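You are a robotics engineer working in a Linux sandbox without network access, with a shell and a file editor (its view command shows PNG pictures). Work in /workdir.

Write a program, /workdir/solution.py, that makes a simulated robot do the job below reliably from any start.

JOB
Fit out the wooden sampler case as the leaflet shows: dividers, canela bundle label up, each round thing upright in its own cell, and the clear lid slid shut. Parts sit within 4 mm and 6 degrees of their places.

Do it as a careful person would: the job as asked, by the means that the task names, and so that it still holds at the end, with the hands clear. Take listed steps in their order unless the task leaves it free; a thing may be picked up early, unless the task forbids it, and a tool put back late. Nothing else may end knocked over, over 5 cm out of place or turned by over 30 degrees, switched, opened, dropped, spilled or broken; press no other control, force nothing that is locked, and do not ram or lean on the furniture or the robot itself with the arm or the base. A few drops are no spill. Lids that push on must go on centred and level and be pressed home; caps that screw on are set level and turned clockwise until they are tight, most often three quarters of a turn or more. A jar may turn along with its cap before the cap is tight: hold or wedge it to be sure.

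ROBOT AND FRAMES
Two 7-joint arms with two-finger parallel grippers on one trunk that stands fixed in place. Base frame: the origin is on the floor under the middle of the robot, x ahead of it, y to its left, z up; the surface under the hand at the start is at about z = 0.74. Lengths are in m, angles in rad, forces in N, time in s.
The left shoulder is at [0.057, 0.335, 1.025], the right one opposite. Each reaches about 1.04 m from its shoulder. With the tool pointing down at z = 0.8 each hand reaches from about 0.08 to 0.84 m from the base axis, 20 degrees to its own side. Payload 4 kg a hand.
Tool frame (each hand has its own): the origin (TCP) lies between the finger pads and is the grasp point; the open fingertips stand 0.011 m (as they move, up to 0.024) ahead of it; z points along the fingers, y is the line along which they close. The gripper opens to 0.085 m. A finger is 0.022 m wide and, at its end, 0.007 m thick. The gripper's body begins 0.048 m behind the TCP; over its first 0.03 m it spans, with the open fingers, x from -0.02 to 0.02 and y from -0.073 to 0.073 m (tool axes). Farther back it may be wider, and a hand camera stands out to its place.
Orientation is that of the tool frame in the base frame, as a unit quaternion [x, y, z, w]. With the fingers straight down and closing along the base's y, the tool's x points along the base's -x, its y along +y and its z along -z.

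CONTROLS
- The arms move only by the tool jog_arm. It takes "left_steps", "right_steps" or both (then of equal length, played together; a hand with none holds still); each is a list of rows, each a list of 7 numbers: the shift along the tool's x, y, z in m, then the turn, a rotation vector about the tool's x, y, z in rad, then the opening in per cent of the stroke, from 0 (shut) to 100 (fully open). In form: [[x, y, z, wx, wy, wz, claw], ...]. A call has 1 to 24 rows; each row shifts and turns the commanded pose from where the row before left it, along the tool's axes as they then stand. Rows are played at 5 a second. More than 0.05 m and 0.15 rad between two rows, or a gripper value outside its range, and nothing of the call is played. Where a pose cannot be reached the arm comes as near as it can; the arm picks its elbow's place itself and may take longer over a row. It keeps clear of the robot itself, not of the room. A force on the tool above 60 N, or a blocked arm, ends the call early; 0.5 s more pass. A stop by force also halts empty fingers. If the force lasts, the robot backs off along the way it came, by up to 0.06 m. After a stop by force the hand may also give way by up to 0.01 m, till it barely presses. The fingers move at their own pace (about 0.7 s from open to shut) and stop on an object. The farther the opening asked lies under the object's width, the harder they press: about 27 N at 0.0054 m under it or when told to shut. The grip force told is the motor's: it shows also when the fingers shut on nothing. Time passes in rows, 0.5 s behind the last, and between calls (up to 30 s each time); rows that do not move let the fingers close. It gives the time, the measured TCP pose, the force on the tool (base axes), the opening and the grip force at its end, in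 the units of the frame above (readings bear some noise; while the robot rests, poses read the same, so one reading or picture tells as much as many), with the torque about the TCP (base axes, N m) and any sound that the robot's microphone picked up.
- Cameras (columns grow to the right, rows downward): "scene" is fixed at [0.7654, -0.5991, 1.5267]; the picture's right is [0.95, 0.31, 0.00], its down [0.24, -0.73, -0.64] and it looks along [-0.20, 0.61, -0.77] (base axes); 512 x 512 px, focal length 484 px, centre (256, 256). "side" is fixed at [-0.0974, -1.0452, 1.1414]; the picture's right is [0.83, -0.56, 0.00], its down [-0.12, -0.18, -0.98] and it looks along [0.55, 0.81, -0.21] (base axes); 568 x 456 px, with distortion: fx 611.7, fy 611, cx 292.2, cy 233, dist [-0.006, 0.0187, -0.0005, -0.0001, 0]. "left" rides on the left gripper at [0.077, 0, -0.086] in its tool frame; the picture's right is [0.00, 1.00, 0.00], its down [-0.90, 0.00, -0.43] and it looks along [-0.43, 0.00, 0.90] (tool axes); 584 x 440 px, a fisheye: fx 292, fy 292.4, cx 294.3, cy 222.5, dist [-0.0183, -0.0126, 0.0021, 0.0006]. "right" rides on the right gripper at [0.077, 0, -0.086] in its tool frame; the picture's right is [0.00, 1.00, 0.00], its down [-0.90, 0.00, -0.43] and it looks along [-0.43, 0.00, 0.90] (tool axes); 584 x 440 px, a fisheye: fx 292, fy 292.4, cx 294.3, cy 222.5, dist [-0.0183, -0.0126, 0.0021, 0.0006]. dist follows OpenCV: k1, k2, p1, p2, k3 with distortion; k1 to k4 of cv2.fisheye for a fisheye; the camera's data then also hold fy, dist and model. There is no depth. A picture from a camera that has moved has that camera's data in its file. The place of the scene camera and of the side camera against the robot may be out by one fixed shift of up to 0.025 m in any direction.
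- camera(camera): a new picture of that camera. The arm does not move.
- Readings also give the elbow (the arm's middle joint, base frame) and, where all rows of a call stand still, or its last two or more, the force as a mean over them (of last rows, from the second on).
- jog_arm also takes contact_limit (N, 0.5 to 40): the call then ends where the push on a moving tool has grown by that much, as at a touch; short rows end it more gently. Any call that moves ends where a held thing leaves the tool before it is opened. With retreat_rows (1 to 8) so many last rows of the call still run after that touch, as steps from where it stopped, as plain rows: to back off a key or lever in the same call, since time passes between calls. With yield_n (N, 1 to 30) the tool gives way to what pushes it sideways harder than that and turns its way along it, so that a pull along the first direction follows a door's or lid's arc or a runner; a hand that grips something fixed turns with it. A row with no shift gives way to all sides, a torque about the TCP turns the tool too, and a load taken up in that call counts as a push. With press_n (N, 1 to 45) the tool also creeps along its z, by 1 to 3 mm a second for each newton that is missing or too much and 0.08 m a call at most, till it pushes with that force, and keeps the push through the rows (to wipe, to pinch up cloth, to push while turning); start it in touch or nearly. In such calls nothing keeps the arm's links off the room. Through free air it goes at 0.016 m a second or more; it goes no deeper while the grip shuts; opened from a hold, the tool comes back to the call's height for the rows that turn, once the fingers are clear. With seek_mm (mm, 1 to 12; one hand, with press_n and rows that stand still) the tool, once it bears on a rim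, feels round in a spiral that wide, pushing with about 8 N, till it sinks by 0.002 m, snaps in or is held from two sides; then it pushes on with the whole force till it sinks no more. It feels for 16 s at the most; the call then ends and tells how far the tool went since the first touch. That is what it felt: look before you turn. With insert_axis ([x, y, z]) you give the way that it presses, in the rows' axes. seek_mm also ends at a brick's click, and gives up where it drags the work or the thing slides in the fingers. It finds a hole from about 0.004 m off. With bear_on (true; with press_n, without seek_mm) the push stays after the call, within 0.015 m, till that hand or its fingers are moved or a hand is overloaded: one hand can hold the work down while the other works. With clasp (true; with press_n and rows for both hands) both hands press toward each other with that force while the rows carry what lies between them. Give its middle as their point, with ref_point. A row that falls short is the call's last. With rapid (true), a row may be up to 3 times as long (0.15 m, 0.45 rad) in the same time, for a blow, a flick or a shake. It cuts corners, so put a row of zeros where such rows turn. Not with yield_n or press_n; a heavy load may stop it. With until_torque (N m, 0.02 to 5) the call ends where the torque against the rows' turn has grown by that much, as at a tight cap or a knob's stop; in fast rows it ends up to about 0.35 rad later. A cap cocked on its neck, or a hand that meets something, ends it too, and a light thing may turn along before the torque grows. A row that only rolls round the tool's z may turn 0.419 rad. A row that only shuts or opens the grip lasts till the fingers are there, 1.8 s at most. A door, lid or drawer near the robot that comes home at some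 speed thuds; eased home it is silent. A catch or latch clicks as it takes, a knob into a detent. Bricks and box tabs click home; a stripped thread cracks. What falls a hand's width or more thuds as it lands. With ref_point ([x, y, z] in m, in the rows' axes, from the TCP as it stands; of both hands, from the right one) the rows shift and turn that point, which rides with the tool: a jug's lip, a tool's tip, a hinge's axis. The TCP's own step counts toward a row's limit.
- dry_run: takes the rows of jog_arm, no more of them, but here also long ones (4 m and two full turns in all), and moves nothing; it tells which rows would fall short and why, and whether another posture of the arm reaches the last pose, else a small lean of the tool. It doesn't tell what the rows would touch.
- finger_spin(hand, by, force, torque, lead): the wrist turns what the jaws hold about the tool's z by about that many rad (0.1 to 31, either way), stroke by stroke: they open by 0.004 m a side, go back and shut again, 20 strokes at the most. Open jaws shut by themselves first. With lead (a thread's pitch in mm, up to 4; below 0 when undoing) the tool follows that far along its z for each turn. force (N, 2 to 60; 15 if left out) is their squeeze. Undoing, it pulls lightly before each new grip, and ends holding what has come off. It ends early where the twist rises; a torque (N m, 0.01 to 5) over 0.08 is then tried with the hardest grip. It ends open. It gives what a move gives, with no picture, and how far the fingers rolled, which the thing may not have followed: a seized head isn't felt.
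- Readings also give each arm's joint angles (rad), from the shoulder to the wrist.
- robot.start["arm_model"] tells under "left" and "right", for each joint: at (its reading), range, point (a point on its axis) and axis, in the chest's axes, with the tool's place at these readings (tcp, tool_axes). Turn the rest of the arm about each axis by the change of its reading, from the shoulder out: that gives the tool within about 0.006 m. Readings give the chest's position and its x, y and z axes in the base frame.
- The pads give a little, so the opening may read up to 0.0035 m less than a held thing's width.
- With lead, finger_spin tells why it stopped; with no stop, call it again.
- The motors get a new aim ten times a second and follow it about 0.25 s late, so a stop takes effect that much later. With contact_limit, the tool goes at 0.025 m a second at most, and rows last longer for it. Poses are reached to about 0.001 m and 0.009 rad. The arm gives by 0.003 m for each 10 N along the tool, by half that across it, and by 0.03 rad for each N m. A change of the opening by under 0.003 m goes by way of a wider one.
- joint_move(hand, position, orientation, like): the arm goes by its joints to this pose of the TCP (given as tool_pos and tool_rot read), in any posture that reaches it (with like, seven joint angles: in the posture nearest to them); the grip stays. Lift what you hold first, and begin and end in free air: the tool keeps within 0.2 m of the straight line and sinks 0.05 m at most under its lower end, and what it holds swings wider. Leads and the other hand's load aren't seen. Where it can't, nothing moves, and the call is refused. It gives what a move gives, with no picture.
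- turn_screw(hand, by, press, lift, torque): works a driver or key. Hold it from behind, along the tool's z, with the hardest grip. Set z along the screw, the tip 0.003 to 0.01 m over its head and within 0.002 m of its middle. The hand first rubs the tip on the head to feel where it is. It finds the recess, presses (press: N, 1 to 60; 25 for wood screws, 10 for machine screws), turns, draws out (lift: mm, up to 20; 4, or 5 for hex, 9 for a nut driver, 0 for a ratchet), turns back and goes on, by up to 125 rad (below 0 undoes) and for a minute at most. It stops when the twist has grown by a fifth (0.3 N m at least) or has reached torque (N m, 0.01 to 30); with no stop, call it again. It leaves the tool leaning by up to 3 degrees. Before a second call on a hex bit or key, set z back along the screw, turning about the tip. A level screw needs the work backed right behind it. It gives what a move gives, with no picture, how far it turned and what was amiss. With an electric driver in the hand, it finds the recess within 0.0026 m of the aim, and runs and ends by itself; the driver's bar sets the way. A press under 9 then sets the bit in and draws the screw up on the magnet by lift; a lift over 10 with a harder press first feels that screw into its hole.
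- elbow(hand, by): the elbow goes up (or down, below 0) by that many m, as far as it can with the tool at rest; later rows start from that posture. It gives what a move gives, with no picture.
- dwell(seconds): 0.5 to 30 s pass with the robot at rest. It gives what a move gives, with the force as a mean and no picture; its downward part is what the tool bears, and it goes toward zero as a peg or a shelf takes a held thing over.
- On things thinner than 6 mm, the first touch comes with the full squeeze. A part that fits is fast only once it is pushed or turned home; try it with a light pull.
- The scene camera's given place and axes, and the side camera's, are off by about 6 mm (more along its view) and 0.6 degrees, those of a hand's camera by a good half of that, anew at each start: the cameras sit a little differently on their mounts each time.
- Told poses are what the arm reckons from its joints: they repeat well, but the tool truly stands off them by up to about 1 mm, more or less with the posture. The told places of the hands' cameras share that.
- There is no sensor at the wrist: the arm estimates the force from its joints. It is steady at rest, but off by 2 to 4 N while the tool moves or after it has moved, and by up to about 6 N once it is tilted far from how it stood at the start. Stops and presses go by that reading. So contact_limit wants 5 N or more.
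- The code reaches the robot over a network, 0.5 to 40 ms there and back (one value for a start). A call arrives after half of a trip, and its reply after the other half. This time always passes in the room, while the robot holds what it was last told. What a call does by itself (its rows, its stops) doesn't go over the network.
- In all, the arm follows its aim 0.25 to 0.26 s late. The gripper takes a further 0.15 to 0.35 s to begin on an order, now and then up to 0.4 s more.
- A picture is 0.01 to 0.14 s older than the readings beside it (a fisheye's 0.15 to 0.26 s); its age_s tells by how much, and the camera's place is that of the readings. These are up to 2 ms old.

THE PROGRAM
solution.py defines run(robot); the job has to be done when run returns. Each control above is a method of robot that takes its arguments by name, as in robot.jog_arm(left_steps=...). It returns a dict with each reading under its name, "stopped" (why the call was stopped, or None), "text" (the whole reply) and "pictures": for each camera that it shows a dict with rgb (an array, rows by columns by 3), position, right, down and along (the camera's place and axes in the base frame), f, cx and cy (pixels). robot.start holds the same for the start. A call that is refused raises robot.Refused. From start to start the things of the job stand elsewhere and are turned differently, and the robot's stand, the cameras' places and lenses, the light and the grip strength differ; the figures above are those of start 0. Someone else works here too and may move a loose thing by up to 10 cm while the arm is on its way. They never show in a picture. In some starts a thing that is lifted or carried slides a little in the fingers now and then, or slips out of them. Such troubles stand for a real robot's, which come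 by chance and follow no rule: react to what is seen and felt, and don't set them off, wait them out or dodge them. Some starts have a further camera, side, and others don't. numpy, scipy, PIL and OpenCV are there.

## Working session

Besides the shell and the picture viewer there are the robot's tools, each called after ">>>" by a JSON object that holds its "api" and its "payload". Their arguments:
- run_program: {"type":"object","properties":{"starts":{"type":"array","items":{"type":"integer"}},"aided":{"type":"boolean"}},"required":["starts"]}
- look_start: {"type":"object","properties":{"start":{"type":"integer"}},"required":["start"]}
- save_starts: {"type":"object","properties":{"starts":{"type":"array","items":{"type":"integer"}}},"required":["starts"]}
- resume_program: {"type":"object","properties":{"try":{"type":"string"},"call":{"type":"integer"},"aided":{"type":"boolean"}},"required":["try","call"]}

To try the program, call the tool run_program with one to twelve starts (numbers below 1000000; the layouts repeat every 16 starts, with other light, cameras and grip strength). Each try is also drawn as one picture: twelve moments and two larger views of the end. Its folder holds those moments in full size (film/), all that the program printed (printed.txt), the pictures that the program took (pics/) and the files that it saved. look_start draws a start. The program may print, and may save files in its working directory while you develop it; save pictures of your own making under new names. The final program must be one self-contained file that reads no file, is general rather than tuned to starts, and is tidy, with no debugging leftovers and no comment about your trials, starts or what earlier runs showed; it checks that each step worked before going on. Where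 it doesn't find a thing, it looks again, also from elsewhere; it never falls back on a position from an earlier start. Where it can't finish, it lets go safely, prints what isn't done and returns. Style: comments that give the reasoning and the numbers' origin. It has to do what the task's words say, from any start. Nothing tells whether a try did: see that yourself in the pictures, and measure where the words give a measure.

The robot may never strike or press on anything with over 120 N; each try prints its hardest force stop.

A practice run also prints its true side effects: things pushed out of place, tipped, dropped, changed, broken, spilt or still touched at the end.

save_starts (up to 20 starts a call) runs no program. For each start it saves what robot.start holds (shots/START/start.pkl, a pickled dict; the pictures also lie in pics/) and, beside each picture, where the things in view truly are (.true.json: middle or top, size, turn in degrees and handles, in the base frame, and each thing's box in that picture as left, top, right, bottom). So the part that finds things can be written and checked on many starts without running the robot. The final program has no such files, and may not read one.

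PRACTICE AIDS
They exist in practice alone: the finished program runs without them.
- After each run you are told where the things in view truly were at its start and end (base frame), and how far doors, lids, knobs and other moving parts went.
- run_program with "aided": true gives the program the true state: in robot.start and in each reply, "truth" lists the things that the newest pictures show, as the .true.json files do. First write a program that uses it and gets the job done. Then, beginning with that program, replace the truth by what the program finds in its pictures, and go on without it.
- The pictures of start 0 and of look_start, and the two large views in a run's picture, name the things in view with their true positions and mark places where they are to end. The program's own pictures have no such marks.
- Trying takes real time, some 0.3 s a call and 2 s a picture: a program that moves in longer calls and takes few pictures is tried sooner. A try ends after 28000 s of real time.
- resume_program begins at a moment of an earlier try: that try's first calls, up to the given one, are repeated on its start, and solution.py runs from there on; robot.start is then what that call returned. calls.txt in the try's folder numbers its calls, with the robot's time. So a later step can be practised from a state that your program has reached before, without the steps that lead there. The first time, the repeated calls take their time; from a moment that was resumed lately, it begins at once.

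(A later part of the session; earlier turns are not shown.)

```bash
cd /workdir; sed -n 305,345p src/f_job.py; cat src/d_things.py
```

```text
                return high < 2.5 * MM
            self.rub(arm, 2 * MM, radius)

    def reach_over(self, part, point, shift=np.zeros(3)):
        """Bring the shut fingertips 30 mm over a point on a part. Returns the arm and its pose at the touch."""
        arm, T = best_touch(self.room, part, point, shift)
        self.engage(arm).travel(lifted(T, 30 * MM), claw=0)
        arm.settle(lifted(T, 30 * MM))
        return arm, T

    def tamp(self, part):
        """Press a divider home with the shut fingertips, which also tells how high it stands."""
        # The plain one is pressed with the tips 7.5 mm to the front, so that the fingers clear the bundle.
        aside = -7.5 * MM * self.room.case.pose[:3, 1] * (part is self.room.dividers[0])
        arm, goal = self.reach_over(part, part.pose[:3, 3] + part.height * UP + aside)
        if not self.bed(arm, goal):
            part.pose = lifted(part.pose, -arm.lack(goal)[2] + 1 * MM)
            raise Setback(f'the {part.name} does not go down', lost=part)

    def seat(self, way):
        """Push a divider down into its notches and let it go."""
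        arm, part = way.arm, way.arm.load
        home = self.bed(arm, self.over(arm, way.spot, FLOOR))
        self.let_go(arm, self.room.case.pose @ way.spot)
        if not home:
            self.withdraw(arm)
            self.tamp(part)

    # ------------------------------------------------------------ the steps of the leaflet

    def set_bundle(self, way):
        """The fingers need room behind the bundle, so it is set down short and pushed to the back."""
        arm = way.arm
        self.lower(way)
        # It has 2.5 mm of play toward the ribs at each end; a touch of both centres it, as the case gives way.
        middle = arm.aim
        for shift in (3 * MM, -3 * MM, 0):
            arm.move(pose(shift * self.room.case.pose[:3, 0]) @ middle, rest=1, pace=0.05)
        self.let_go(arm, self.room.case.pose @ way.spot)
        self.withdraw(arm)
        self.push_bundle()


# ---------------------------------------------------------------- the kit
# Sizes (mm) were measured on the parts. The case's frame is that of the leaflet's view from above:
# x to the right, y to the back, z up from the table. The lid comes in over the low front wall.

REACHABLE = (0.15, 1.25, -0.75, 0.8)        # x0, x1, y0, y1: more than the arms can reach
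FLOOR, RIB_TOP, LEDGE, RIM = 6 * MM, 27 * MM, 46 * MM, 56 * MM
LID_TRAVEL = 146 * MM                       # from the nose on the ledge, 8 mm short of the lips, to shut


def case_shape():
    prisms = [box(-102, 102, -84, 84, 0, 6), box(-102, 102, 75, 84, 0, 56), box(-102, 102, -84, -75, 0, 46)]
    for s in (-1, 1):       # side wall up to the ledge, the groove's outer cheek, the lip over the groove
        prisms += [box(s * 93, s * 102, -84, 84, 0, 46), box(s * 97.5, s * 102, -84, 84, 0, 56),
                   box(s * 93, s * 102, -63, 84, 50, 56)]
    # Of its inner edges only those of the rim stand out; the groove's and the floor's lie in shade.
    return Shape(prisms, bevel=0.3, trusted=lambda p: (np.abs(p[:, :2]) > (101, 83)).any(1) | (p[:, 2] > 55)
                 | ((p[:, 2] > 45) & (p[:, 1] < -74)))


CASE = case_shape()


def calibrate(groups, arms):
    """Find how each hand camera really sits, from the open pads and from the case.

    The pads tie the camera to the tool, the case's level rim of known size fixes its lean.
    `groups` are [views, pose]: views between which the case did not move. Returns the misfit.
    """
    def settle(x):
        for arm, mount in zip(arms, x[:12].reshape(2, 6)):
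            arm.mount[:] = mount
        return [T @ flat(*step, z=0) for (_, T), step in zip(groups, x[12:].reshape(-1, 3))]

    def misfits(x):
        poses = settle(x)
        # The task puts the cameras about 3.5 mm and 0.35 degrees off.
        return np.concatenate([(o.shift(o.view.tool if k is None else poses[k]) - offset) * weight
                               for o, k, offset, weight in edges] + [x[:12] / np.tile(np.repeat([3 * MM, 0.3 * DEG], 3), 2)])

    x = np.r_[arms[0].mount, arms[1].mount, np.zeros(3 * len(groups))]
    for within in (1.5, 1.0) if x.any() else (10, 6, 4, 2.5, 1.5, 1.0):
        edges = []
        for k, T in enumerate(settle(x)):
            for view in groups[k][0]:
                for o, key in ((Outline(view, CASE, T, [view.hand], 2 * within + 2, WOOD), k),
                               (Outline(view, OPEN_PADS, view.tool, (), 2 * within + 2, BLACK), None)):
                    if o.count:
                        offset, weight = o.found(within)
                        edges.append((o, key, offset, weight * o.outer))
        solution = least_squares(misfits, x, loss='cauchy', f_scale=within / 2, x_scale=MM, max_nfev=6)
        x = solution.x
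    for group, T in zip(groups, settle(x)):
        group[1] = T
    return solution.cost / sum(weight.sum() for *_, weight in edges)


class Hold:
    """How a part is held (mm): its width between the pads, how far the tips reach below its top,
    how far its middle lies toward the camera, and how far off its place it is let go."""

    def __init__(self, width, depth, ahead=0, release=(0, 0, 0)):
        self.width, self.depth, self.ahead = width * MM, depth * MM, ahead * MM
        self.release = pose(np.array(release) * MM)


class Sign:
    """Points on a part (mm) with their normals that tell which way up it lies: the pictures show
    edges there, or else a colour that isn't the part's, to a degree above `least`. Where the
    repeating `pattern` is -1, a point should look plain."""

    def __init__(self, points, normals, edges, least, pattern=1):
        self.points, self.normals, self.edges, self.least = np.array(points) * MM, np.array(normals), edges, least
        self.pattern = np.resize(pattern, len(points))

    def evidence(self, views, T, colour, covers):
        """Above 0 if the sign is seen where a part at T has it, below 0 if it's missing, 0 if hidden."""
        points, normals = apply(T, self.points), self.normals @ T[:3, :3].T
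        total = weight = 0
        for view in views:
            pixels, sight = view.project(points), unit(view.eye - points)
            w = (np.clip(np.sum(sight * normals, 1) - 0.2, 0, 1) ** 2 * view.holds(pixels)
                 * ~hidden(view.eye, points + 3 * MM * sight, [view.hand, *covers], 0))
            image = view.grain[..., 0] if self.edges else 1 - view.owned(colour)
            total, weight = total + np.mean(w * (self.pattern * sample(image, pixels) - self.least)), weight + w.mean()
        return total / (weight + 0.03)


def rings(radii, z):
    return [(*point, z) for radius in radii for point in drum(radius, 0, 0, 16)[0]]


class Thing:
    """Something in the room: `face` is the level patch it is searched by, `look` the edges it is
    fitted by while it stands, `body` the prism it is traced and pinched by once it has fallen."""

    def __init__(self, name, shape, colour=None, face=None, look=None, place=None, period=np.pi,
                 hold=None, body=None, sign=None):
        self.name, self.shape, self.colour, self.hold, self.sign = name, shape, colour, hold, sign
        self.face = face and Shape([face])
        self.look = look or shape
        self.body = body and Shape([body], step=8, least=1 + bool(period), limbs=True)
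        self.place = place and pose((place[0] * MM, place[1] * MM, place[2] * MM), place[3] * DEG * UP)
        self.period = period        # the turn after which it looks the same; 0 for round things
        self.pose = None
        self.lost = False           # if so, its pose only tells where to begin looking
        self.fitted = False         # it has been seen in its place in the case

    @property
    def height(self):
        return self.shape.skin[:, 2].max()

    @property
    def centre(self):
        return apply(self.pose, (self.body or self.shape).middle)

    @property
    def upright(self):
        return self.pose[2, 2] > np.cos(1 * DEG)

    def turns(self):
        """The turns about its own axis that change nothing."""
        return [pose(turn=a * UP) for a in np.arange(0, 6.28, self.period or 7.5 * DEG)]

    def grips(self, tilt):
        """The tool in the thing's frame; a tilted pad's lower corner keeps to the hold's depth."""
        tips = (-self.hold.ahead, 0, self.height - self.hold.depth + 11 * MM * abs(np.sin(tilt)))
        grip = hand_pose(tips, 0, tilt) @ pose((0, 0, -fingertip(self.hold.width)))
        return [grip, pose(turn=np.pi * UP) @ grip] if self.period > np.pi else [grip]

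    def slack(self, shift, turn):
        """The freedoms of a thing that stands on a level surface."""
        return freedoms(x=shift, y=shift, yaw=turn) if self.period else freedoms(x=shift, y=shift)


def divider(name, length, place, notches=(), ahead=0, drop=0):
    """`notches` are the middles (x, z) of its half laps, which are 6 mm wide and 12 mm deep."""
    board = box(-length / 2, length / 2, -2, 2, 0, 24)
    points = [(x + a, y, z + b) for x, z in notches for a in (-2, 0, 2) for b in (-3, 0, 3) for y in (-2, 2)]
    sign = Sign(points, [(0, y / 2, 0) for _, y, _ in points], edges=True, least=0.5) if notches else None
    # The holder leaves the top 15 mm free for the fingers.
    return Thing(name, Shape([board], bevel=0.3, step=3, least=6), ((0.51, -0.29, -0.45), (0.06, 0.06, 0.5), 0.5),
                 place=place, hold=Hold(4, 13.5, ahead, (0, 0, drop)), body=board, sign=sign)


def pot(name, diameter, height, tint, cell, spread=(0.13, 0.13, 0.45), gloss=0.55, hollow=False):
    prism, depth = drum(diameter / 2, 0, height), 15
    rim = Shape([prism], bevel=0.8, step=2.5, trusted=lambda points: points[:, 2] > 1)
    # The burner has a hollow top; tins and tubs have a bottom of bare metal or card.
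    sign = Sign(rings((11, 13), height), UP, True, 0.24) if hollow else Sign(rings((8, 14), 0), -UP, False, 0.45)
    # The cells leave no room for the fingers: the tips stop 1.5 mm above the dividers (30 mm),
    # and the pot slides down the rest of the way between the pads.
    return Thing(name, Shape([prism], step=6), (tint, spread, gloss), prism, rim, (*cell, 6, 0), period=0,
                 hold=Hold(diameter, depth, release=(0, 0, 31.5 + depth - height - 6)),
                 body=drum(diameter / 2 - 0.3, 0, height, 24), sign=sign)


class Room:
    """What is known of the table and the things on it."""

    def __init__(self):
        self.arms = []
        self.area = np.array(REACHABLE)     # narrowed to the mat once that is seen
        self.walls = Thing('walls', None)
        self.case = Thing('case', CASE, WOOD, box(-102, 102, -84, 84, 0, 50), period=2 * np.pi)
        # The leaflet leans away on a stand; a wedge holds both.
        wedge = Shape([([(-3, 0), (196, 0), (196, 270)], -213, 213)], step=20, axes=np.roll(np.eye(3), 1, 1))
        self.leaflet = Thing('leaflet', wedge, face=box(-210, 210, 0, 50, 0, 1))
        block = box(-40, 40, -70, 70, 0, 17)
        # Its four slots are 36 mm apart and 9 mm deep.
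        comb = Shape([box(-40, 40, -70, 70, 0, 8)] + [box(-40, 40, max(y - 15, -70), min(y + 15, 70), 0, 17)
                                                      for y in range(-72, 73, 36)])
        self.holder = Thing('divider holder', comb, ((0.48, -0.02, -0.8), (0.12, 0.12, 0.45), 0), block)
        bar = box(-87.5, 87.5, -14.5, 14.5, 0, 34)
        # The wrap is folded to a ridge across each end.
        wrapped = Shape([([(-87.5, 17), (-85, 0), (85, 0), (87.5, 17), (85, 34), (-85, 34)], -14.5, 14.5)],
                        bevel=3, axes=np.array([(1., 0, 0), (0, 0, 1), (0, -1, 0)]), limbs=True)
        # Opposite the label, two bare bars show through the wrap, which is pale between them.
        stripes = Sign([(x, y, 0) for x in range(-70, 71, 10) for y in (-10.5, -4, 4, 10.5)], -UP, False, 0.07, (1, -1, -1, 1))
        self.bundle = Thing('canela bundle', Shape([bar]), ((0.29, 0.09, 0), (0.09, 0.07, 0.35), 0), bar, wrapped,
                            place=(0, 58, 6, 0), hold=Hold(29, 21, release=(0, -15, 0.5)), body=bar, sign=stripes)
        # In the order of the leaflet, which is also that of their slots in the holder.
        self.dividers = [divider('plain long divider', 185, (0, 37.2, 6, 0), drop=24.5),
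                         divider('slotted long divider', 185, (0, -20.4, 6, 0), [(-31.6, 18), (31.6, 18)]),
                         divider('left short divider', 109, (-31.6, -20, 6, 90), [(0, 6)], ahead=18),
                         divider('right short divider', 109, (31.6, -20, 6, 90), [(0, 6)], ahead=18)]
        self.pots = [pot('copal tin', 38, 33, (-0.54, 0.34, 0.1), (-63.3, 8.5)),
                     pot('mirra tin', 38, 33, (0.38, -1.05, 0.1), (0, 8.5), spread=(0.11, 0.25, 0.45), gloss=0.65),
                     pot('rosa tin', 38, 33, (0.85, 0.42, -0.25), (63.3, 8.5), spread=(0.13, 0.09, 0.45)),
                     pot('champa tub', 36, 37, (-0.22, -0.17, 0.3), (-63.3, -48.5), spread=(0.08, 0.08, 0.35), gloss=0.1),
                     pot('clay burner', 40, 30, (0.8, -0.28, -0.55), (0, -48.5), spread=(0.09, 0.09, 0.6), gloss=0.1, hollow=True),
                     pot('pino tub', 36, 37, (0.68, 0.75, -0.4), (63.3, -48.5), gloss=0.15)]
        # The clear plate barely shows, so the lid is followed by its handle, which is its origin.
        handle = box(-35, 35, -7.5, 7.5, 2.5, 18.5)
        self.lid = Thing('lid', Shape([handle, box(-96, 96, -7.5, 150.5, 0, 2.5)]), ((0.52, -0.14, -0.3), (0.13, 0.13, 0.55), 0),
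                         handle, Shape([handle], bevel=2, step=2), place=(0, -75.5, 46, 0), period=2 * np.pi,
                         hold=Hold(15, 14), body=handle)
        self.holder.pose = flat(0, 0)       # out of the way, until it is found and takes the dividers along
        for k, part in enumerate(self.dividers):
            part.pose = self.holder.pose @ pose((0, (54 - 36 * k) * MM, 8 * MM))
        self.parts = [self.bundle, *self.dividers, *self.pots, self.lid]
        self.things = [self.walls, self.leaflet, self.case, self.holder, *self.parts]

    def solids(self, *skip):
        return [(t.shape, t.pose) for t in self.things if t.pose is not None and not t.lost and t not in skip]

    def clearance(self, points, *skip):
        """The least distance from the points to any known thing, up to 30 mm."""
        least = 30 * MM
        for shape, T in self.solids(*skip):
            local = apply(inv(T), points)
            near = local[np.linalg.norm(local - shape.middle, axis=1) < shape.radius + least]
            if len(near):
                least = min(least, shape.distance(near).min())
        return least

    def map_table(self, views):
        """The green mat covers the table, and the room's walls rise at its left and far edges."""
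        mat = Overhead(views, MAT, 0, REACHABLE)
        green = mat.match > 0.35
        rows, columns = (np.flatnonzero(count > 0.3 * count.max()) for count in (green.sum(1), green.sum(0)))
        self.area = np.r_[mat.xs[rows[[0, -1]]], mat.ys[columns[[0, -1]]]]
        far, left = self.area[[1, 3]] / MM
        self.walls.shape = Shape([box(0, 1500, left, 1200, 0, 900), box(far, 1500, -1200, 1200, 0, 900)], step=500)
        self.walls.pose = flat(0, 0)

    def find_leaflet(self, views):
        """White paper may be overexposed, so it is known by the mat that it hides behind its bottom edge."""
        plane = Overhead(views, MAT, 0, self.area, [(self.case.shape, self.case.pose)])
        plane.match = plane.seen - plane.match
        # It faces the robot, to be read.
        return plane.sweep(self.leaflet.face, np.arange(-111, -68, 1.5) * DEG, back=20 * MM)[1]

    def refit(self, thing, views, T, twists):
        """(pose, agreement) of a thing near T, whose edges other things may hide."""
        look, colour, skip = thing.look, thing.colour, ()
        if thing is self.holder:
            # Its dark sides are hard to make out, so it is fitted as one with the dividers in it.
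            skip, colour = [part for part in self.inside(thing) if part in self.dividers and not part.lost], None
            boards = [apply(inv(thing.pose) @ part.pose, part.shape.skin) / MM for part in skip]
            look = Shape([box(-40, 40, -70, 70, 0, 17), *(box(*np.c_[b.min(0), b.max(0)].ravel()) for b in boards)])
        return fit(views, look, T, twists, colour, self.solids(thing, self.walls, self.lid, *skip), thing in self.parts)

    def find(self, thing, views, sure=False):
        """Search the table for a thing that stands on it. Returns its pose or None.

        Close views can be `sure`: they show a fallen pot's outline to differ from a standing one's.
        """
        carried = self.inside(thing)
        plane = Overhead(views, thing.colour, thing.face.skin[:, 2].max(), self.area + (-0.05, 0, -0.02, 0),
                         self.solids(thing, self.walls, *carried))
        score, T = plane.sweep(thing.face, np.arange(0, 180, 6) * DEG if thing.period else [0])
        if score < 0.25:
            return None
        if thing is self.holder:
            # The dividers hide its ends, which puts the search up to half a slot off; they also tell the ends apart.
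            T, agree = max((self.refit(thing, views, T @ turn @ pose((0, y * MM, 0)), thing.slack(10 * MM, 7 * DEG))
                            for turn in thing.turns() for y in (0, -15, 15)), key=lambda found: found[1])
            return T if agree > 0.55 else None
        starts = [T]
        if thing is self.case:
            # It is nearly square, and deep shade inside it can put the search a quarter turn off.
            starts.append(plane.sweep(thing.face, yaw_of(T) + np.radians([84, 90, 96]))[1])
        if thing.pose is not None:
            starts = [nearest(T, thing.pose, thing.period and np.pi) for T in starts]
        covers = self.solids(thing, self.walls, self.lid, *carried)
        T, agree = max((fit(views, thing.look, T, thing.slack(15 * MM, 7 * DEG), thing.colour, covers) for T in starts),
                       key=lambda found: found[1])
        return T if agree > (0.65 if sure else 0.3 if score < 0.5 else 0) else None

    def trace(self, part, views, reach, sure):
        """The pose of a fallen part within reach of where it was last, or None if it isn't seen."""
        # All but the pots are pale brown, as are the floor and the bare table, so only pots are
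        # looked for beside the mat; they are also the ones that roll.
        area = self.area + ((0, 0, 0, 0) if part.period else (-0.04, 0.04, -0.2, 0.04))
        area = np.clip(part.centre[[0, 0, 1, 1]] + reach * np.array([-1, 1, -1, 1]), area[[0, 0, 2, 2]], area[[1, 1, 3, 3]])
        alike = [(t.body, t.pose) for t in self.parts if part.period and t.period and t is not part and not t.lost]
        firm = [(t.shape, t.pose) for t in (self.case, self.holder)]
        score, T = Trace(views, part.body, part.colour, area, alike, firm).anywhere()
        # Where there is none, the best match in close views scores up to 0.5 for a board and 0.3 for a pot.
        note('trace', part, part.pose if T is None else T, score)
        return T if score > (0.55 if part.period else 0.35) * (1 if sure else 0.55) else None

    def right_way_up(self, part, views, T):
        """Of the poses in which the part fills the same space as at T, the one that its sign bears out."""
        def merit(T):
            # Where the sign can't be seen, upright is the likeliest; a short divider fits its place no other way.
            prior = 1 if part in self.dividers[2:] and self.in_place(part, 8 * MM, T) else 0.01 * T[2, 2]
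            return prior + (part.sign.evidence(views, T, part.colour, self.solids(part, self.walls, self.lid)) if part.sign else 0)

        middle = pose(part.body.middle)
        rolls = np.arange(0, 360, 90 if part in (self.bundle, self.lid) else 180) * DEG
        return max((T @ middle @ pose(turn=(roll, 0, 0)) @ inv(middle) for roll in rolls), key=merit)

    def rested(self, part, T):
        """T, set level if it is within 9 degrees and 4 mm of lying flat on the mat or in the case."""
        axes = np.r_[T[:3, :3].T, -T[:3, :3].T]
        upward = axes[axes[:, 2].argmax()] if part.period or abs(T[2, 2]) > 0.7 else unit(UP - T[2, 2] * T[:3, 2])
        middle = pose(apply(T, part.body.middle))
        level = middle @ pose(turn=np.cross(upward, UP)) @ inv(middle) @ T
        foot = apply(level, part.shape.skin)[:, 2].min() - TABLE
        x, y = np.abs(apply(inv(self.case.pose), middle[:3, 3])[:2])
        ground = 0 if x > 102 * MM or y > 84 * MM else FLOOR
        return lifted(level, ground - foot) if upward[2] > np.cos(9 * DEG) and abs(foot - ground) < 4 * MM else T

    def misplacement(self, part, T=None):
        """The part's place as seen from where it is (or from T): a twist in its own frame."""
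        T = part.pose if T is None else T
        return twist_of(inv(T) @ nearest(self.case.pose @ part.place, T, part.period))

    def in_place(self, part, shift=3 * MM, T=None):
        """The task allows 4 mm and 6 degrees; the rest is left for the error of the pictures."""
        off = self.misplacement(part, T)
        return np.linalg.norm(off[:3]) < shift and np.linalg.norm(off[3:]) < 4 * DEG

    def follow(self, thing, views, shift=8 * MM, turn=4 * DEG):
        """(pose, agreement) of a thing that stands about where it is thought to."""
        slack, T = thing.slack(shift, turn), thing.pose
        if thing in self.dividers and self.in_place(thing, 8 * MM) or thing is self.lid and self.in_grooves():
            # It has next to no play lengthwise there, and its ends hardly show against the wood.
            slack, T = slack[1:], T @ pose((self.misplacement(thing)[0], 0, 0))
        return self.refit(thing, views, T, slack)

    def in_grooves(self):
        """Whether the lid lies on the ledge with its nose under the lips."""
        x, y, z, *turn = self.misplacement(self.lid)
        return abs(x) < 6 * MM and y < LID_TRAVEL - 8 * MM and -4 * MM < z < 12 * MM and np.linalg.norm(turn) < 10 * DEG

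    def inside(self, thing):
        """The parts that stand in the case or in the holder."""
        if thing.pose is None or thing not in (self.case, self.holder):
            return []
        bounds = thing.shape.skin.max(0)[:2]
        return [p for p in self.parts if p.pose is not None and all(p is not arm.load for arm in self.arms)
                and np.all(np.abs(apply(inv(thing.pose), p.pose[:3, 3])[:2]) < bounds)]

    def put(self, thing, T):
        """Note a thing's pose; what stands in it goes along."""
        for part in self.inside(thing):
            part.pose = T @ inv(thing.pose) @ part.pose
        thing.pose = T

    def plate_contrast(self, views, T):
        """How much greyer the mat is just inside than just outside the rim of a lid plate at T."""
        along = np.linspace(0.1, 0.9, 30)[:, None]
        corners = np.array([(-96, -7.5, 2), (-96, 150.5, 2), (96, 150.5, 2), (96, -7.5, 2)]) * MM
        steps = []
        for view, (a, b) in itertools.product(views, zip(corners, corners[1:])):
            inward = unit(np.cross(b - a, UP))
            pixels = view.project(apply(T, np.array([a + along * (b - a) + k * MM * inward for k in (3, 5, -3, -5)])))
            tint = sample(view.tint, pixels) @ np.float32([0.7, 0.5, 0.3])
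            clear = sample(view.free(self.solids(self.lid, self.walls)), pixels).min(0) > 0.9
            steps += list((tint[:2].mean(0) - tint[2:].mean(0))[clear])
        return np.mean(np.clip(steps, -0.1, 0.1)) if len(steps) > 20 else 0.0

    def face_lid(self, views, T, yaw):
        """The handle looks the same from both sides; the plate decides, or else the likelier yaw."""
        return max((T @ pose(turn=a * UP) for a in (0, np.pi)),
                   key=lambda T: self.plate_contrast(views, T) + (0 if yaw is None else 0.01 * np.cos(yaw_of(T) - yaw)))


def nearest(T, other, period):
    """T, turned about its own axis by whole periods (freely if 0) to come closest to the other."""
    turn = yaw_of(inv(T) @ other)
    return T @ pose(turn=(turn - wrap(turn, period) if period else turn) * UP)
```

```bash
cd /workdir; cat src/c_arm.py src/b_fit.py
```

```text
# ---------------------------------------------------------------- the hand

STROKE = 85 * MM
EMPTY = 1.5 * MM                            # the thinnest part reads 4 mm, shut fingers read 0
STEP = np.repeat([1 * MM, 0.5 * DEG], 3)    # the arm follows its aim in steps of this size, in base axes


def fingertip(opening):
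    """How far the tips stand ahead of the TCP: they swing on 57.5 mm links, 11 mm open to 24 mm shut."""
    return np.sqrt((57.5 * MM) ** 2 - (37 * MM - (STROKE - opening) / 2) ** 2) - 33 * MM


@functools.lru_cache(None)
def finger_shape(opening_mm):
    """Pads, finger backs and linkage: sizes from the task and from side views of the gripper."""
    inner, tip = opening_mm / 2, fingertip(opening_mm * MM) / MM
    prisms = [box(-31, 31, -40, 40, -100, -66), box(-20, 20, -inner - 8, inner + 8, -70, -58)]
    for s in (-1, 1):
        prisms += [box(-11, 11, s * inner, s * (inner + 7.5), tip - 38, tip),
                   box(-7.5, 7.5, s * inner, s * (inner + 13.5), tip - 38, tip - 6.5),
                   box(-20, 20, s * inner, s * (inner + 16), -70, tip - 38),
                   box(-20, 20, s * (0.6 * inner + 1), s * (inner + 16), -70, tip - 50),
                   box(-15, 15, s * inner, s * max(inner + 32, 50), -95, tip - 44)]
    return Shape(prisms, step=5)


def fingers(opening):
    return finger_shape(int(round(np.clip(opening, 0, STROKE) / MM)))


# What lies behind the fingers: wrist, wrist joint, plug box, camera and camera bracket.
WRIST = Shape([drum(45, -265, -95, 12), drum(62, -350, -265, 12), box(-64, 0, -25, 25, -125, -82),
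               box(0, 103, -24, 24, -135, -76), box(0, 92, -46, 46, -165, -135)], step=25)
# The open pads as the camera sees them; two boxes stand in for their rounded tips.
OPEN_PADS = Shape([box(-half, half, s * 42.75, s * 49.6, -26, tip)
                   for s in (-1, 1) for half, tip in ((11, 7.5), (8, 10.8))], step=1.2,
                  trusted=lambda p: (p[:, 2] > 7.4) | ((np.abs(p[:, 1]) < 43) & (p[:, 2] > -22)))


def hand_pose(position, azimuth, tilt=0.0):
    """Fingers down, the camera on the side `azimuth`; a tilt above 0 leans the tips toward that side."""
    return pose(position, azimuth * UP) @ np.diag([1., -1., -1., 1.]) @ pose(turn=(0, tilt, 0))


def azimuth_of(T):
    """The camera's side once the tool is swung straight down by the shortest way."""
    return np.arctan2(T[1, 0] + T[0, 1], T[0, 0] - T[1, 1])


class Setback(Exception):
    """A step did not go as planned; the job looks again, first for what is lost, and tries anew."""

    def __init__(self, message, lost=None):
        super().__init__(message)
        if lost:
            lost.lost, lost.fitted = True, False


class Chain:
    """The arm's joints, from the model that the robot gives."""

    def __init__(self, start, side):
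        model, chest = start['arm_model'][side], pose(start['chest position'])
        chest[:3, :3] = np.transpose(start['chest axes'])
        self.zero = np.array(model['at'])
        self.low, self.high = np.transpose(model['range'])
        self.points = apply(chest, model['point'])
        self.axes = unit(np.array(model['axis']) @ chest[:3, :3].T)
        self.tool = pose(model['tcp'])
        self.tool[:3, :3] = np.transpose(model['tool_axes'])
        self.tool = chest @ self.tool

    def forward(self, joints):
        T, points, axes = np.eye(4), [], []
        for point, axis, angle in zip(self.points, self.axes, joints - self.zero):
            points.append(apply(T, point))
            axes.append(T[:3, :3] @ axis)
            step = pose(turn=axis * angle)
            step[:3, 3] = point - step[:3, :3] @ point
            T = T @ step
        return T @ self.tool, np.array(points), np.array(axes)

    def solve(self, goal, joints, free=np.ones(7)):
        """The least change of the joints that reaches the goal, as the robot does it; else None."""
        joints = np.array(joints, float)
        for _ in range(25):
            T, points, axes = self.forward(joints)
            error = np.r_[goal[:3, 3] - T[:3, 3], turn_of(goal @ inv(T))]
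            if np.abs(error).max() < 3e-4:
                return joints
            J = np.c_[np.cross(axes, T[:3, 3] - points), axes].T * free
            change = J.T @ np.linalg.solve(J @ J.T + 1e-4 * np.eye(6), error)
            joints += change * min(1, 0.4 / np.abs(change).max())
        return None

    def allows(self, joints, margin=0.08):
        # Near a straight elbow (joint 4) the arm turns clumsy, so that one keeps a wider margin.
        return (joints is not None and joints[3] > 0.3
                and np.all(joints > self.low + margin) and np.all(joints < self.high - margin))

    def upright(self, goal):
        """The posture for a goal with the elbow straight above the line from shoulder to hand."""
        reach = goal[:2, 3] - 0.3 * goal[:2, 2] - self.points[0, :2]
        heading = np.arctan2(reach[1], reach[0])
        guess = [heading, 0.6, 0, 1.3, 0, 1.25, wrap(azimuth_of(goal) - heading)]
        joints = self.solve(goal, guess, free=np.array([1, 1, 0, 1, 1, 1, 1]))
        return None if joints is None else wrap(joints)


def glide(start, goal, pace=1.0, long_way=False):
    """Poses for rows from start to goal that set off and arrive gently."""
    spin = wrap(azimuth_of(goal) - azimuth_of(start))
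    if long_way:
        spin -= 2 * np.pi * np.sign(spin)
    lean = turn_of(pose(turn=-spin * UP) @ goal @ inv(start))
    shift = goal[:3, 3] - start[:3, 3]
    # A row may take 0.05 m and 0.15 rad; the first and last two go at a third and two thirds.
    length = max(np.linalg.norm(shift) / 0.045, np.hypot(spin, np.linalg.norm(lean)) / 0.135) / pace
    count = int(np.ceil(length + min(2, 3 * length))) or 1
    speed = np.minimum(np.minimum(np.arange(1, count + 1), np.arange(count, 0, -1)), 3)
    poses = []
    for u in np.cumsum(speed) / speed.sum():
        T = pose(turn=u * spin * UP) @ pose(turn=u * lean) @ start
        T[:3, 3] = start[:3, 3] + u * shift
        poses.append(T)
    return poses


class Arm:
    """One arm with its hand, its camera and what it holds."""

    def __init__(self, robot, side, room):
        self.robot, self.side, self.room = robot, side, room
        self.chain = Chain(robot.start, side)
        self.shoulder = self.chain.points[0, :2]
        # Each arm waits beside its shoulder, out of the other's way; the left one has the wall next to it.
        self.berth = hand_pose((0.40, 0.38, 1.05) if side == 'left' else (0.36, -0.56, 1.05), 0)
        self.mount = np.zeros(6)        # how the camera sits off its told place
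        self.load = None
        self.width = 0.0                # of the load, between the pads
        self.grasp = np.eye(4)          # the load in the tool frame
        self.bias = np.eye(4)           # how far off its true pose the load appears to the camera
        self.read(robot.start)
        self.aim = self.tool            # the commanded pose, which rows go on from
        self.claw = STROKE

    @property
    def other(self):
        return self.room.arms[self.room.arms.index(self) - 1]

    def read(self, reply):
        def reading(name):
            return np.array(reply[f'{self.side}_{name}'], float)

        quaternion = unit(reading('tool_rot'))
        angle = 2 * np.arccos(np.clip(quaternion[3], -1, 1))
        self.tool = pose(reading('tool_pos'), unit(quaternion[:3]) * angle)
        self.joints, self.force = reading('joint angles'), reading('ft_force')
        self.opening = float(reading('opening'))
        if self.load:
            self.load.pose = self.tool @ self.grasp

    def play(self, poses, claw=None, rest=0, **options):
        """Send poses as rows, then `rest` still rows. Returns why the arm stopped early, or None."""
        self.claw = self.claw if claw is None else float(np.clip(claw, 0, STROKE))
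        poses = list(poses)
        poses += [poses[-1] if poses else self.aim] * rest
        for first in range(0, len(poses), 24):
            rows = []
            for T in poses[first:first + 24]:
                rows.append([*np.round(twist_of(inv(self.aim) @ T), 7).tolist(), 100 * self.claw / STROKE])
                self.aim = T
            reply = self.robot.jog_arm(**{f'{self.side}_steps': rows}, **options)
            self.read(reply)
            stop = reply['stopped']
            if stop:
                self.aim = self.tool
            if self.load and (self.opening < EMPTY or 'left the tool' in (stop or '')):
                part, self.load = self.load, None
                raise Setback(f'the {part.name} has slipped out', lost=part)
            if stop:
                return stop
        return None

    def run(self, poses, claw=None, rest=0, **options):
        stop = self.play(poses, claw, rest, **options)
        if stop:
            raise Setback(f'the {self.side} arm stopped: {stop}')

    def move(self, goal, claw=None, rest=0, pace=1.0):
        self.run(glide(self.aim, goal, pace), claw, rest)

    def grip(self, claw):
        self.run([], claw, rest=1)

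    def look(self):
        """A picture, placed by the arm's own reading, which all moves refer to as well."""
        picture = self.robot.camera(camera=self.side)['pictures'][self.side]
        return View(picture, self.tool, self.mount, fingers(self.opening + 1 * MM))

    def lack(self, goal):
        """Shift and turn, in base axes, from the measured pose to the goal."""
        return np.r_[goal[:3, 3] - self.tool[:3, 3], turn_of(goal @ inv(self.tool))]

    def onward(self, change):
        """The commanded pose, shifted and turned in base axes."""
        T = pose(turn=change[3:]) @ self.aim
        T[:3, 3] = self.aim[:3, 3] + change[:3]
        return T

    def settle(self, goal, pace=0.3):
        """Come as close to a goal as the arm's steps allow, going by the reading."""
        for _ in range(4):
            lack = self.lack(goal)
            lack[np.abs(lack) < 0.62 * STEP] = 0
            if not lack.any():
                break
            self.move(self.onward(lack), rest=2, pace=pace)

    def rise(self, height, pace=0.3, rest=0):
        self.move(lifted(self.aim, height), rest=rest, pace=pace)

    def press(self, shift, limit=7, pace=0.1):
        """Shift slowly and end at a touch of so many N. Returns how far (m) the tool stayed short."""
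        end = self.tool[:3, 3] + shift
        stop = self.play(glide(self.aim, pose(shift) @ self.aim, pace), rest=1, contact_limit=limit)
        return max((end - self.tool[:3, 3]) @ unit(shift), 0.1 * MM) if stop else 0.0

    def descend(self, goal, limit=7, pace=0.1):
        """Press straight down to the goal's height."""
        return self.press(self.lack(goal)[2] * UP, limit, pace)

    def strain(self, T):
        """What a pose asks of the arm: near 0 if easy, infinite if it can't be taken."""
        # The wrist joint is 0.31 m behind the TCP; upper arm and forearm together span 0.735 m.
        wrist = T[:3, 3] - 0.31 * T[:3, 2] - self.chain.points[1]
        reach = np.linalg.norm(wrist)
        twist = abs(wrap(azimuth_of(T) - np.arctan2(wrist[1], wrist[0])))
        if not 0.26 < reach < 0.722 or twist > 150 * DEG:
            return np.inf
        return 20 * max(0, reach - 0.66) + 0.5 * reach + 0.05 * twist ** 2

    def posture(self, T):
        """The joints for a pose, if they leave a good margin; `strain` alone can't judge a steep tilt."""
        joints = self.chain.upright(T)
        return joints if self.chain.allows(joints, margin=0.15) else None

    def points(self, T, opening):
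        """Points on the hand and its load when the tool stands at T."""
        parts = [fingers(opening).skin, WRIST.skin]
        if self.load:
            parts.append(apply(self.grasp, self.load.shape.skin))
        return apply(T, np.concatenate(parts))

    def links(self, joints):
        """Points along forearm and wrist, for keeping the arms apart."""
        T, points, _ = self.chain.forward(joints)
        return np.r_[np.linspace(points[3], points[5], 6), np.linspace(points[5], T[:3, 3], 6),
                     [apply(T, (0.06, 0, -0.11))]]

    def passable(self, poses, opening):
        """Whether the joints can follow the poses and nothing stands in the way."""
        others, joints = self.other.links(self.other.joints), self.joints
        # The elbow is about 0.07 m thick, and the left one works close to the room's wall.
        elbow_limit = max(self.room.area[3] - 0.085, self.links(joints)[0, 1] + 0.005)
        # An end that is close to something must not bar the way to or from it.
        ends = [self.room.clearance(self.points(T, opening), self.load) for T in [self.aim, *poses[-1:]]]
        margin = min(8 * MM, min(ends[0], max(ends[-1], 2 * MM)) - 1.5 * MM)
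        for T in poses:
            joints = self.chain.solve(T, joints)
            if not self.chain.allows(joints, margin=0.02):
                return False
            links = self.links(joints)
            if np.linalg.norm(links[:, None] - others, axis=2).min() < 0.16 or links[0, 1] > elbow_limit:
                return False
            if self.room.clearance(self.points(T, opening), self.load) < margin:
                return False
        return True

    def above(self, T, height):
        """T, raised until all of hand and load are at least so high over the table."""
        lowest = self.points(T, 0)[:, 2].min()
        return lifted(T, max(0, TABLE + height - lowest))

    def travel(self, goal, claw=None, height=0.075):
        """Go over the top of things to a goal in free air. The case, the tallest, is 56 mm high."""
        opening = max(self.opening, self.claw if claw is None else claw)
        for attempt in range(2):
            start, end = self.above(self.aim, height), self.above(goal, height)
            hubs = [end[:3, 3], start[:3, 3], (0.48, 0.5 * self.shoulder[1], max(start[2, 3], end[2, 3]))]
            routes = [[start, end]]
            # Else turn the hand in one place, where there is room for the camera to swing.
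            for hub, (a, b) in itertools.product(hubs, [(start.copy(), end.copy())]):
                a, b = a.copy(), b.copy()
                a[:3, 3] = b[:3, 3] = hub
                routes.append([start, a, b, end])
            for route, long_way in itertools.product(routes, (False, True)):
                poses = []
                for a, b in zip([self.aim] + route, route + [goal]):
                    if not np.allclose(a, b, atol=1e-4):
                        turns = abs(wrap(azimuth_of(a) - azimuth_of(b))) > 0.05
                        poses += glide(a, b, long_way=long_way and turns)
                if self.passable(poses, opening):
                    self.run(poses, claw, rest=2)
                    if np.any(np.abs(self.lack(goal)) > 8 * STEP):
                        self.aim = self.tool
                        raise Setback(f'the {self.side} arm fell short')
                    # After a stop the commanded pose is known only to a step; readings in free air mend that.
                    self.aim = self.onward(-0.3 * self.lack(self.aim))
                    return
            if attempt or not self.straighten():
                raise Setback(f'no free way for the {self.side} arm')

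    def straighten(self):
        """Put the elbow back on top: rows let it drift, and the joints' ranges then run out."""
        self.move(self.above(self.aim, 0.09))
        joints = self.chain.upright(self.aim)
        if not self.chain.allows(joints) or np.abs(joints - self.joints).max() < 0.15:
            return False
        turn = turn_of(self.aim)
        angle = np.linalg.norm(turn)
        reply = self.robot.joint_move(
            hand=self.side, position=self.aim[:3, 3].tolist(), like=joints.tolist(),
            orientation=[*(unit(turn) * np.sin(angle / 2)).tolist(), float(np.cos(angle / 2))])
        self.read(reply)
        return True


# ---------------------------------------------------------------- fitting shapes to pictures

def freedoms(**spans):
    """Twists in a thing's own frame, one per freedom, each as long as the range to be searched."""
    return np.array([np.eye(6)[('x', 'y', 'z', 'roll', 'pitch', 'yaw').index(name)] * span
                     for name, span in spans.items()])


def fit(views, shape, T, twists, colour, covers=(), outer_only=True):
    """Move a shape within the twists' range until its edges lie on those in the views.

    Returns the pose and the share of its visible edges that the pictures bear out.
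    """
    def outlines(reach):
        found = [Outline(v, shape, T, [v.hand, *covers], r, colour) for v, r in zip(views, reach)]
        return [o for o in found if o.count]

    # First by vote over a shrinking grid, which neighbouring edges cannot mislead ...
    scales = np.array([v.focal[0] / np.linalg.norm(apply(T, shape.middle) - v.eye) for v in views])
    extent = np.linalg.norm(twists[:, :3].sum(0)) + shape.radius * np.linalg.norm(twists[:, 3:].sum(0))
    grid = np.array(list(itertools.product(np.linspace(-1, 1, 9 if len(twists) < 4 else 7), repeat=len(twists))))
    size = 1.0
    while size * extent * scales.max() > 3:
        votes = -0.05 * np.sum(grid ** 2, 1)
        seen = outlines(np.ceil(np.minimum(size * extent * scales, 70)) + 2)
        for o in seen:
            use = np.flatnonzero(o.outer | (not outer_only))
            use = use[::1 + len(use) * len(seen) // 400]
            if len(use):
                shifts = o.rates(T, twists * size)[use]
                blur = max(0.7, np.median(np.linalg.norm(shifts, axis=1)) / 7) / o.PITCH
                response = cv2.GaussianBlur(o.response[use] ** 2, (0, 1), blur) * np.sqrt(blur)
                index = np.clip((grid @ shifts.T - o.offsets[0]) / o.PITCH + 0.5, 0, len(o.offsets) - 1)
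                votes += response[np.arange(len(use)), index.astype(int)].sum(1)
        T = T @ nudge(grid[votes.argmax()] @ twists * size)
        size /= 3
    # ... then by least squares, heeding stray edges less and less.
    agree = np.zeros(1)
    for within in (2.5, 1.5, 1.0):
        seen = outlines([5] * len(views))
        if not seen:
            break
        rates = np.concatenate([o.rates(T, twists) for o in seen])
        offsets, weights = np.concatenate([o.found(within) for o in seen], 1)
        use = np.concatenate([o.outer | (not outer_only) for o in seen])
        if use.sum() < 6:
            break
        step = np.zeros(len(twists))
        for _ in range(4):
            w = use * weights / (1 + ((rates @ step - offsets) / (within / 2)) ** 2)
            step = np.linalg.solve(rates.T @ (rates * w[:, None]) + np.eye(len(twists)), rates.T @ (w * offsets))
        T = T @ nudge(step @ twists)
        agree = (weights * (np.abs(rates @ step - offsets) < 1.2))[use]
    return T, agree.mean()


class Overhead:
    """What the views show of a level plane, as a map over an area (x0, x1, y0, y1)."""

    CELL = 3 * MM

    def __init__(self, views, colour, height, area, known=()):
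        self.xs, self.ys = np.arange(area[0], area[1], self.CELL), np.arange(area[2], area[3], self.CELL)
        plane = np.stack(np.broadcast_arrays(self.xs[:, None], self.ys[None], TABLE + height), -1)
        total = weight = np.zeros(plane.shape[:2])
        for view in views:
            pixels = view.project(plane)
            # Steep views count far more: they show tops, not sides.
            w = sample(view.free(known), pixels) * np.clip(unit(view.eye - plane)[..., 2], 0, 1) ** 4
            total, weight = total + w * sample(view.likeness(colour), pixels), weight + w
        self.seen = np.float32(weight > 0.03)
        self.match = np.float32(total / np.maximum(weight, 0.03)) * self.seen

    def sweep(self, face, yaws, back=np.inf):
        """Best (score, pose) for a patch of the face's outline that matches inside and not around.

        What lies farther back than `back` (along the face's y) is left out of account.
        """
        half = int((face.radius + np.linalg.norm(face.middle[:2]) + 18 * MM) / self.CELL)
        steps = np.arange(-half, half + 1) * self.CELL
        square = np.stack(np.broadcast_arrays(steps[:, None], steps[None], face.middle[2]), -1)
        best = -1, None
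        for yaw in yaws:
            turned = square @ pose(turn=yaw * UP)[:3, :3]
            A, b = face.planes[0]
            distance = (turned @ A[:-2].T - b[:-2]).max(-1)
            ring = (np.abs(distance - 10 * MM) < 6 * MM) & (turned[..., 1] < back)
            inside, around = (np.float32(mask / mask.sum()) for mask in (distance < 0, ring))
            sums = [cv2.filter2D(image, -1, kernel, borderType=cv2.BORDER_CONSTANT) for image, kernel in
                    ((self.match, inside), (self.seen, inside), (self.match, around), (self.seen, around))]
            score = sums[0] / np.maximum(sums[1], 0.7) - sums[2] / np.maximum(sums[3], 0.3)
            i, j = np.unravel_index(score.argmax(), score.shape)
            if score[i, j] > best[0]:
                best = score[i, j], flat(self.xs[i], self.ys[j], yaw)
        return best


class Trace:
    """Finds a convex thing that may lie any way, by breeding poses that the views bear out."""

    # Per round: the size of a change (mm), how many poses go on, and how many changes each one tries.
    ROUNDS = ((8, 200, 12), (6, 200, 12), (5, 150, 16), (4, 120, 16), (3, 100, 20), (2.5, 80, 20),
              (2, 60, 25), (1.5, 40, 30), (1, 24, 30), (0.7, 12, 40), (0.5, 6, 60))

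    def __init__(self, views, shape, colour, area, masked, firm):
        """`masked` solids are cut out of the views; `firm` ones can't be entered and account for their own edges."""
        self.views, self.shape, self.area, self.firm = views, shape, area, firm
        self.random = np.random.default_rng(0)
        self.points, self.normals = shape.facets()
        half = np.ptp(shape.skin, axis=0) / 2
        # A turn by these angles moves the thing's far corners as much as a unit shift does.
        self.scales = np.r_[1, 1, 1, 1.5 / np.sqrt(half @ half - half ** 2)]
        self.clues = []
        for view in views:
            # Mat and wood speak against a pose far more than a label or a glint does.
            own, ground = view.owned(colour), np.maximum(view.likeness(MAT), view.likeness(WOOD))
            near = 0.3 + 0.7 * cv2.dilate(cv2.blur(own, (3, 3)), np.ones((7, 7)))
            for pixel in (p for solid in firm for p in Outline(view, *solid).pixels):
                cv2.circle(near, np.int32(pixel + 0.5).tolist(), 3, 0.3, -1)
            usable = view.free(masked) * (self.outside(view.on_plane(view.pixels, TABLE)).max(-1) < 0)
            self.clues.append(np.dstack([own - (1 - own) * (0.12 + 0.4 * ground), near[..., None] * view.grain[..., 1:]])
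                              * usable[..., None])

    def score(self, poses, clues):
        """For each pose, how well its face shows the colour and its edges lie along those seen."""
        edges, first, second = self.shape.edges
        crease, along = np.sum(first * second, 1) < 0.7, unit(np.cross(first, second))
        turned, places = poses[:, :3, :3].transpose(0, 2, 1), poses[:, None, :3, 3]
        faces, lines, directions = self.points @ turned + places, edges @ turned + places, along @ turned
        total = 0
        for view, clue in zip(self.views, clues):
            eye = (view.eye - places) @ poses[:, :3, :3]
            shown = np.maximum(np.sum(unit(eye - self.points) * self.normals, 2), 0)
            # On average a convex thing shows a quarter of its surface.
            fill = np.sum(shown * sample(clue, view.project(faces))[..., 0], 1) / (len(self.points) / 4)
            a, b = (np.sum((eye - edges) * side, 2) > 0 for side in (first, second))
            weight = (a != b) + 0.6 * (a & b & crease)
            k = np.nonzero(weight)
            pixels = view.project(lines[k])
            x, y = unit(view.project(lines[k] + MM * directions[k]) - pixels).T
            hit = np.sum(sample(clue, pixels)[:, 1:] * np.c_[x * x - y * y, 2 * x * y], 1)
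            total += 0.3 * fill + np.bincount(k[0], weight[k] * hit, len(poses)) / np.maximum(weight.sum(1), 1)
        # It can't lie in the table, in a firm solid or off the area; each mm beyond the first costs.
        wrong = [TABLE - faces[..., 2], self.outside(faces.mean(1))]
        wrong += [-shape.distance(apply(inv(T), faces[:, ::3])) for shape, T in self.firm]
        return total / len(self.views) - 0.05 * np.maximum(np.concatenate(wrong, 1).max(1) / MM - 1, 0)

    def outside(self, points):
        return np.concatenate([self.area[[0, 2]] - points[..., :2], points[..., :2] - self.area[[1, 3]]], -1)

    def offspring(self, poses, size, count):
        """Random changes of each pose about the thing's middle; the first is no change."""
        shape = len(poses), count, 6
        twists = self.random.normal(size=shape) * self.random.random(shape) * self.scales * size
        twists[:, 0] = 0
        steps = stacked(Rotation.from_rotvec(twists[..., 3:].reshape(-1, 3)), self.shape.middle,
                        self.shape.middle + twists[..., :3].reshape(-1, 3))
        return poses[:, None] @ steps.reshape(*shape[:2], 4, 4)

    def breed(self, poses, rounds):
        for size, keep, count in rounds:
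            clues = [cv2.GaussianBlur(clue, (0, 0), 0.3 + size / 2) * np.float32([1, 1 + size / 5, 1 + size / 5])
                     for clue in self.clues]
            poses = self.offspring(poses[np.argsort(-self.score(poses, clues))[:keep]], size * MM, count)
            scores = self.score(poses.reshape(-1, 4, 4), clues).reshape(-1, count)
            poses = poses[np.arange(len(poses)), scores.argmax(1)]
        return scores.max(), poses[scores.max(1).argmax()]

    def anywhere(self):
        """(score, pose) of the best match in the area, lying on the table or on what stands there."""
        seeds = [np.zeros((0, 3))]
        for view, clue in zip(self.views, self.clues):
            pixels = np.argwhere(cv2.blur(clue[..., 0], (3, 3)) > 0.3)[:, ::-1]
            if len(pixels):
                seeds.append(view.on_plane(self.random.choice(pixels, 20000), TABLE + self.random.uniform(0, 0.06, (20000, 1))))
        seeds = np.concatenate(seeds)
        seeds = seeds[self.outside(seeds).max(1) < 0]
        if not len(seeds):
            return 0.0, None
        # A long thing can lie only as steeply as the case is high.
        steepest = min(np.pi / 2, 0.05 / np.ptp(self.shape.skin[:, 0]))
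        turns = Rotation.from_euler('ZYX', self.random.uniform(-1, 1, (8000, 3)) * (np.pi, steepest, np.pi))
        return self.breed(stacked(turns, self.shape.middle, self.random.choice(seeds, 8000)), self.ROUNDS)

    def near(self, T):
        """(score, pose) of the best match within about 10 mm of a pose."""
        return self.breed(self.offspring(T[None], 6 * MM, 1000)[0], self.ROUNDS[4:])
```

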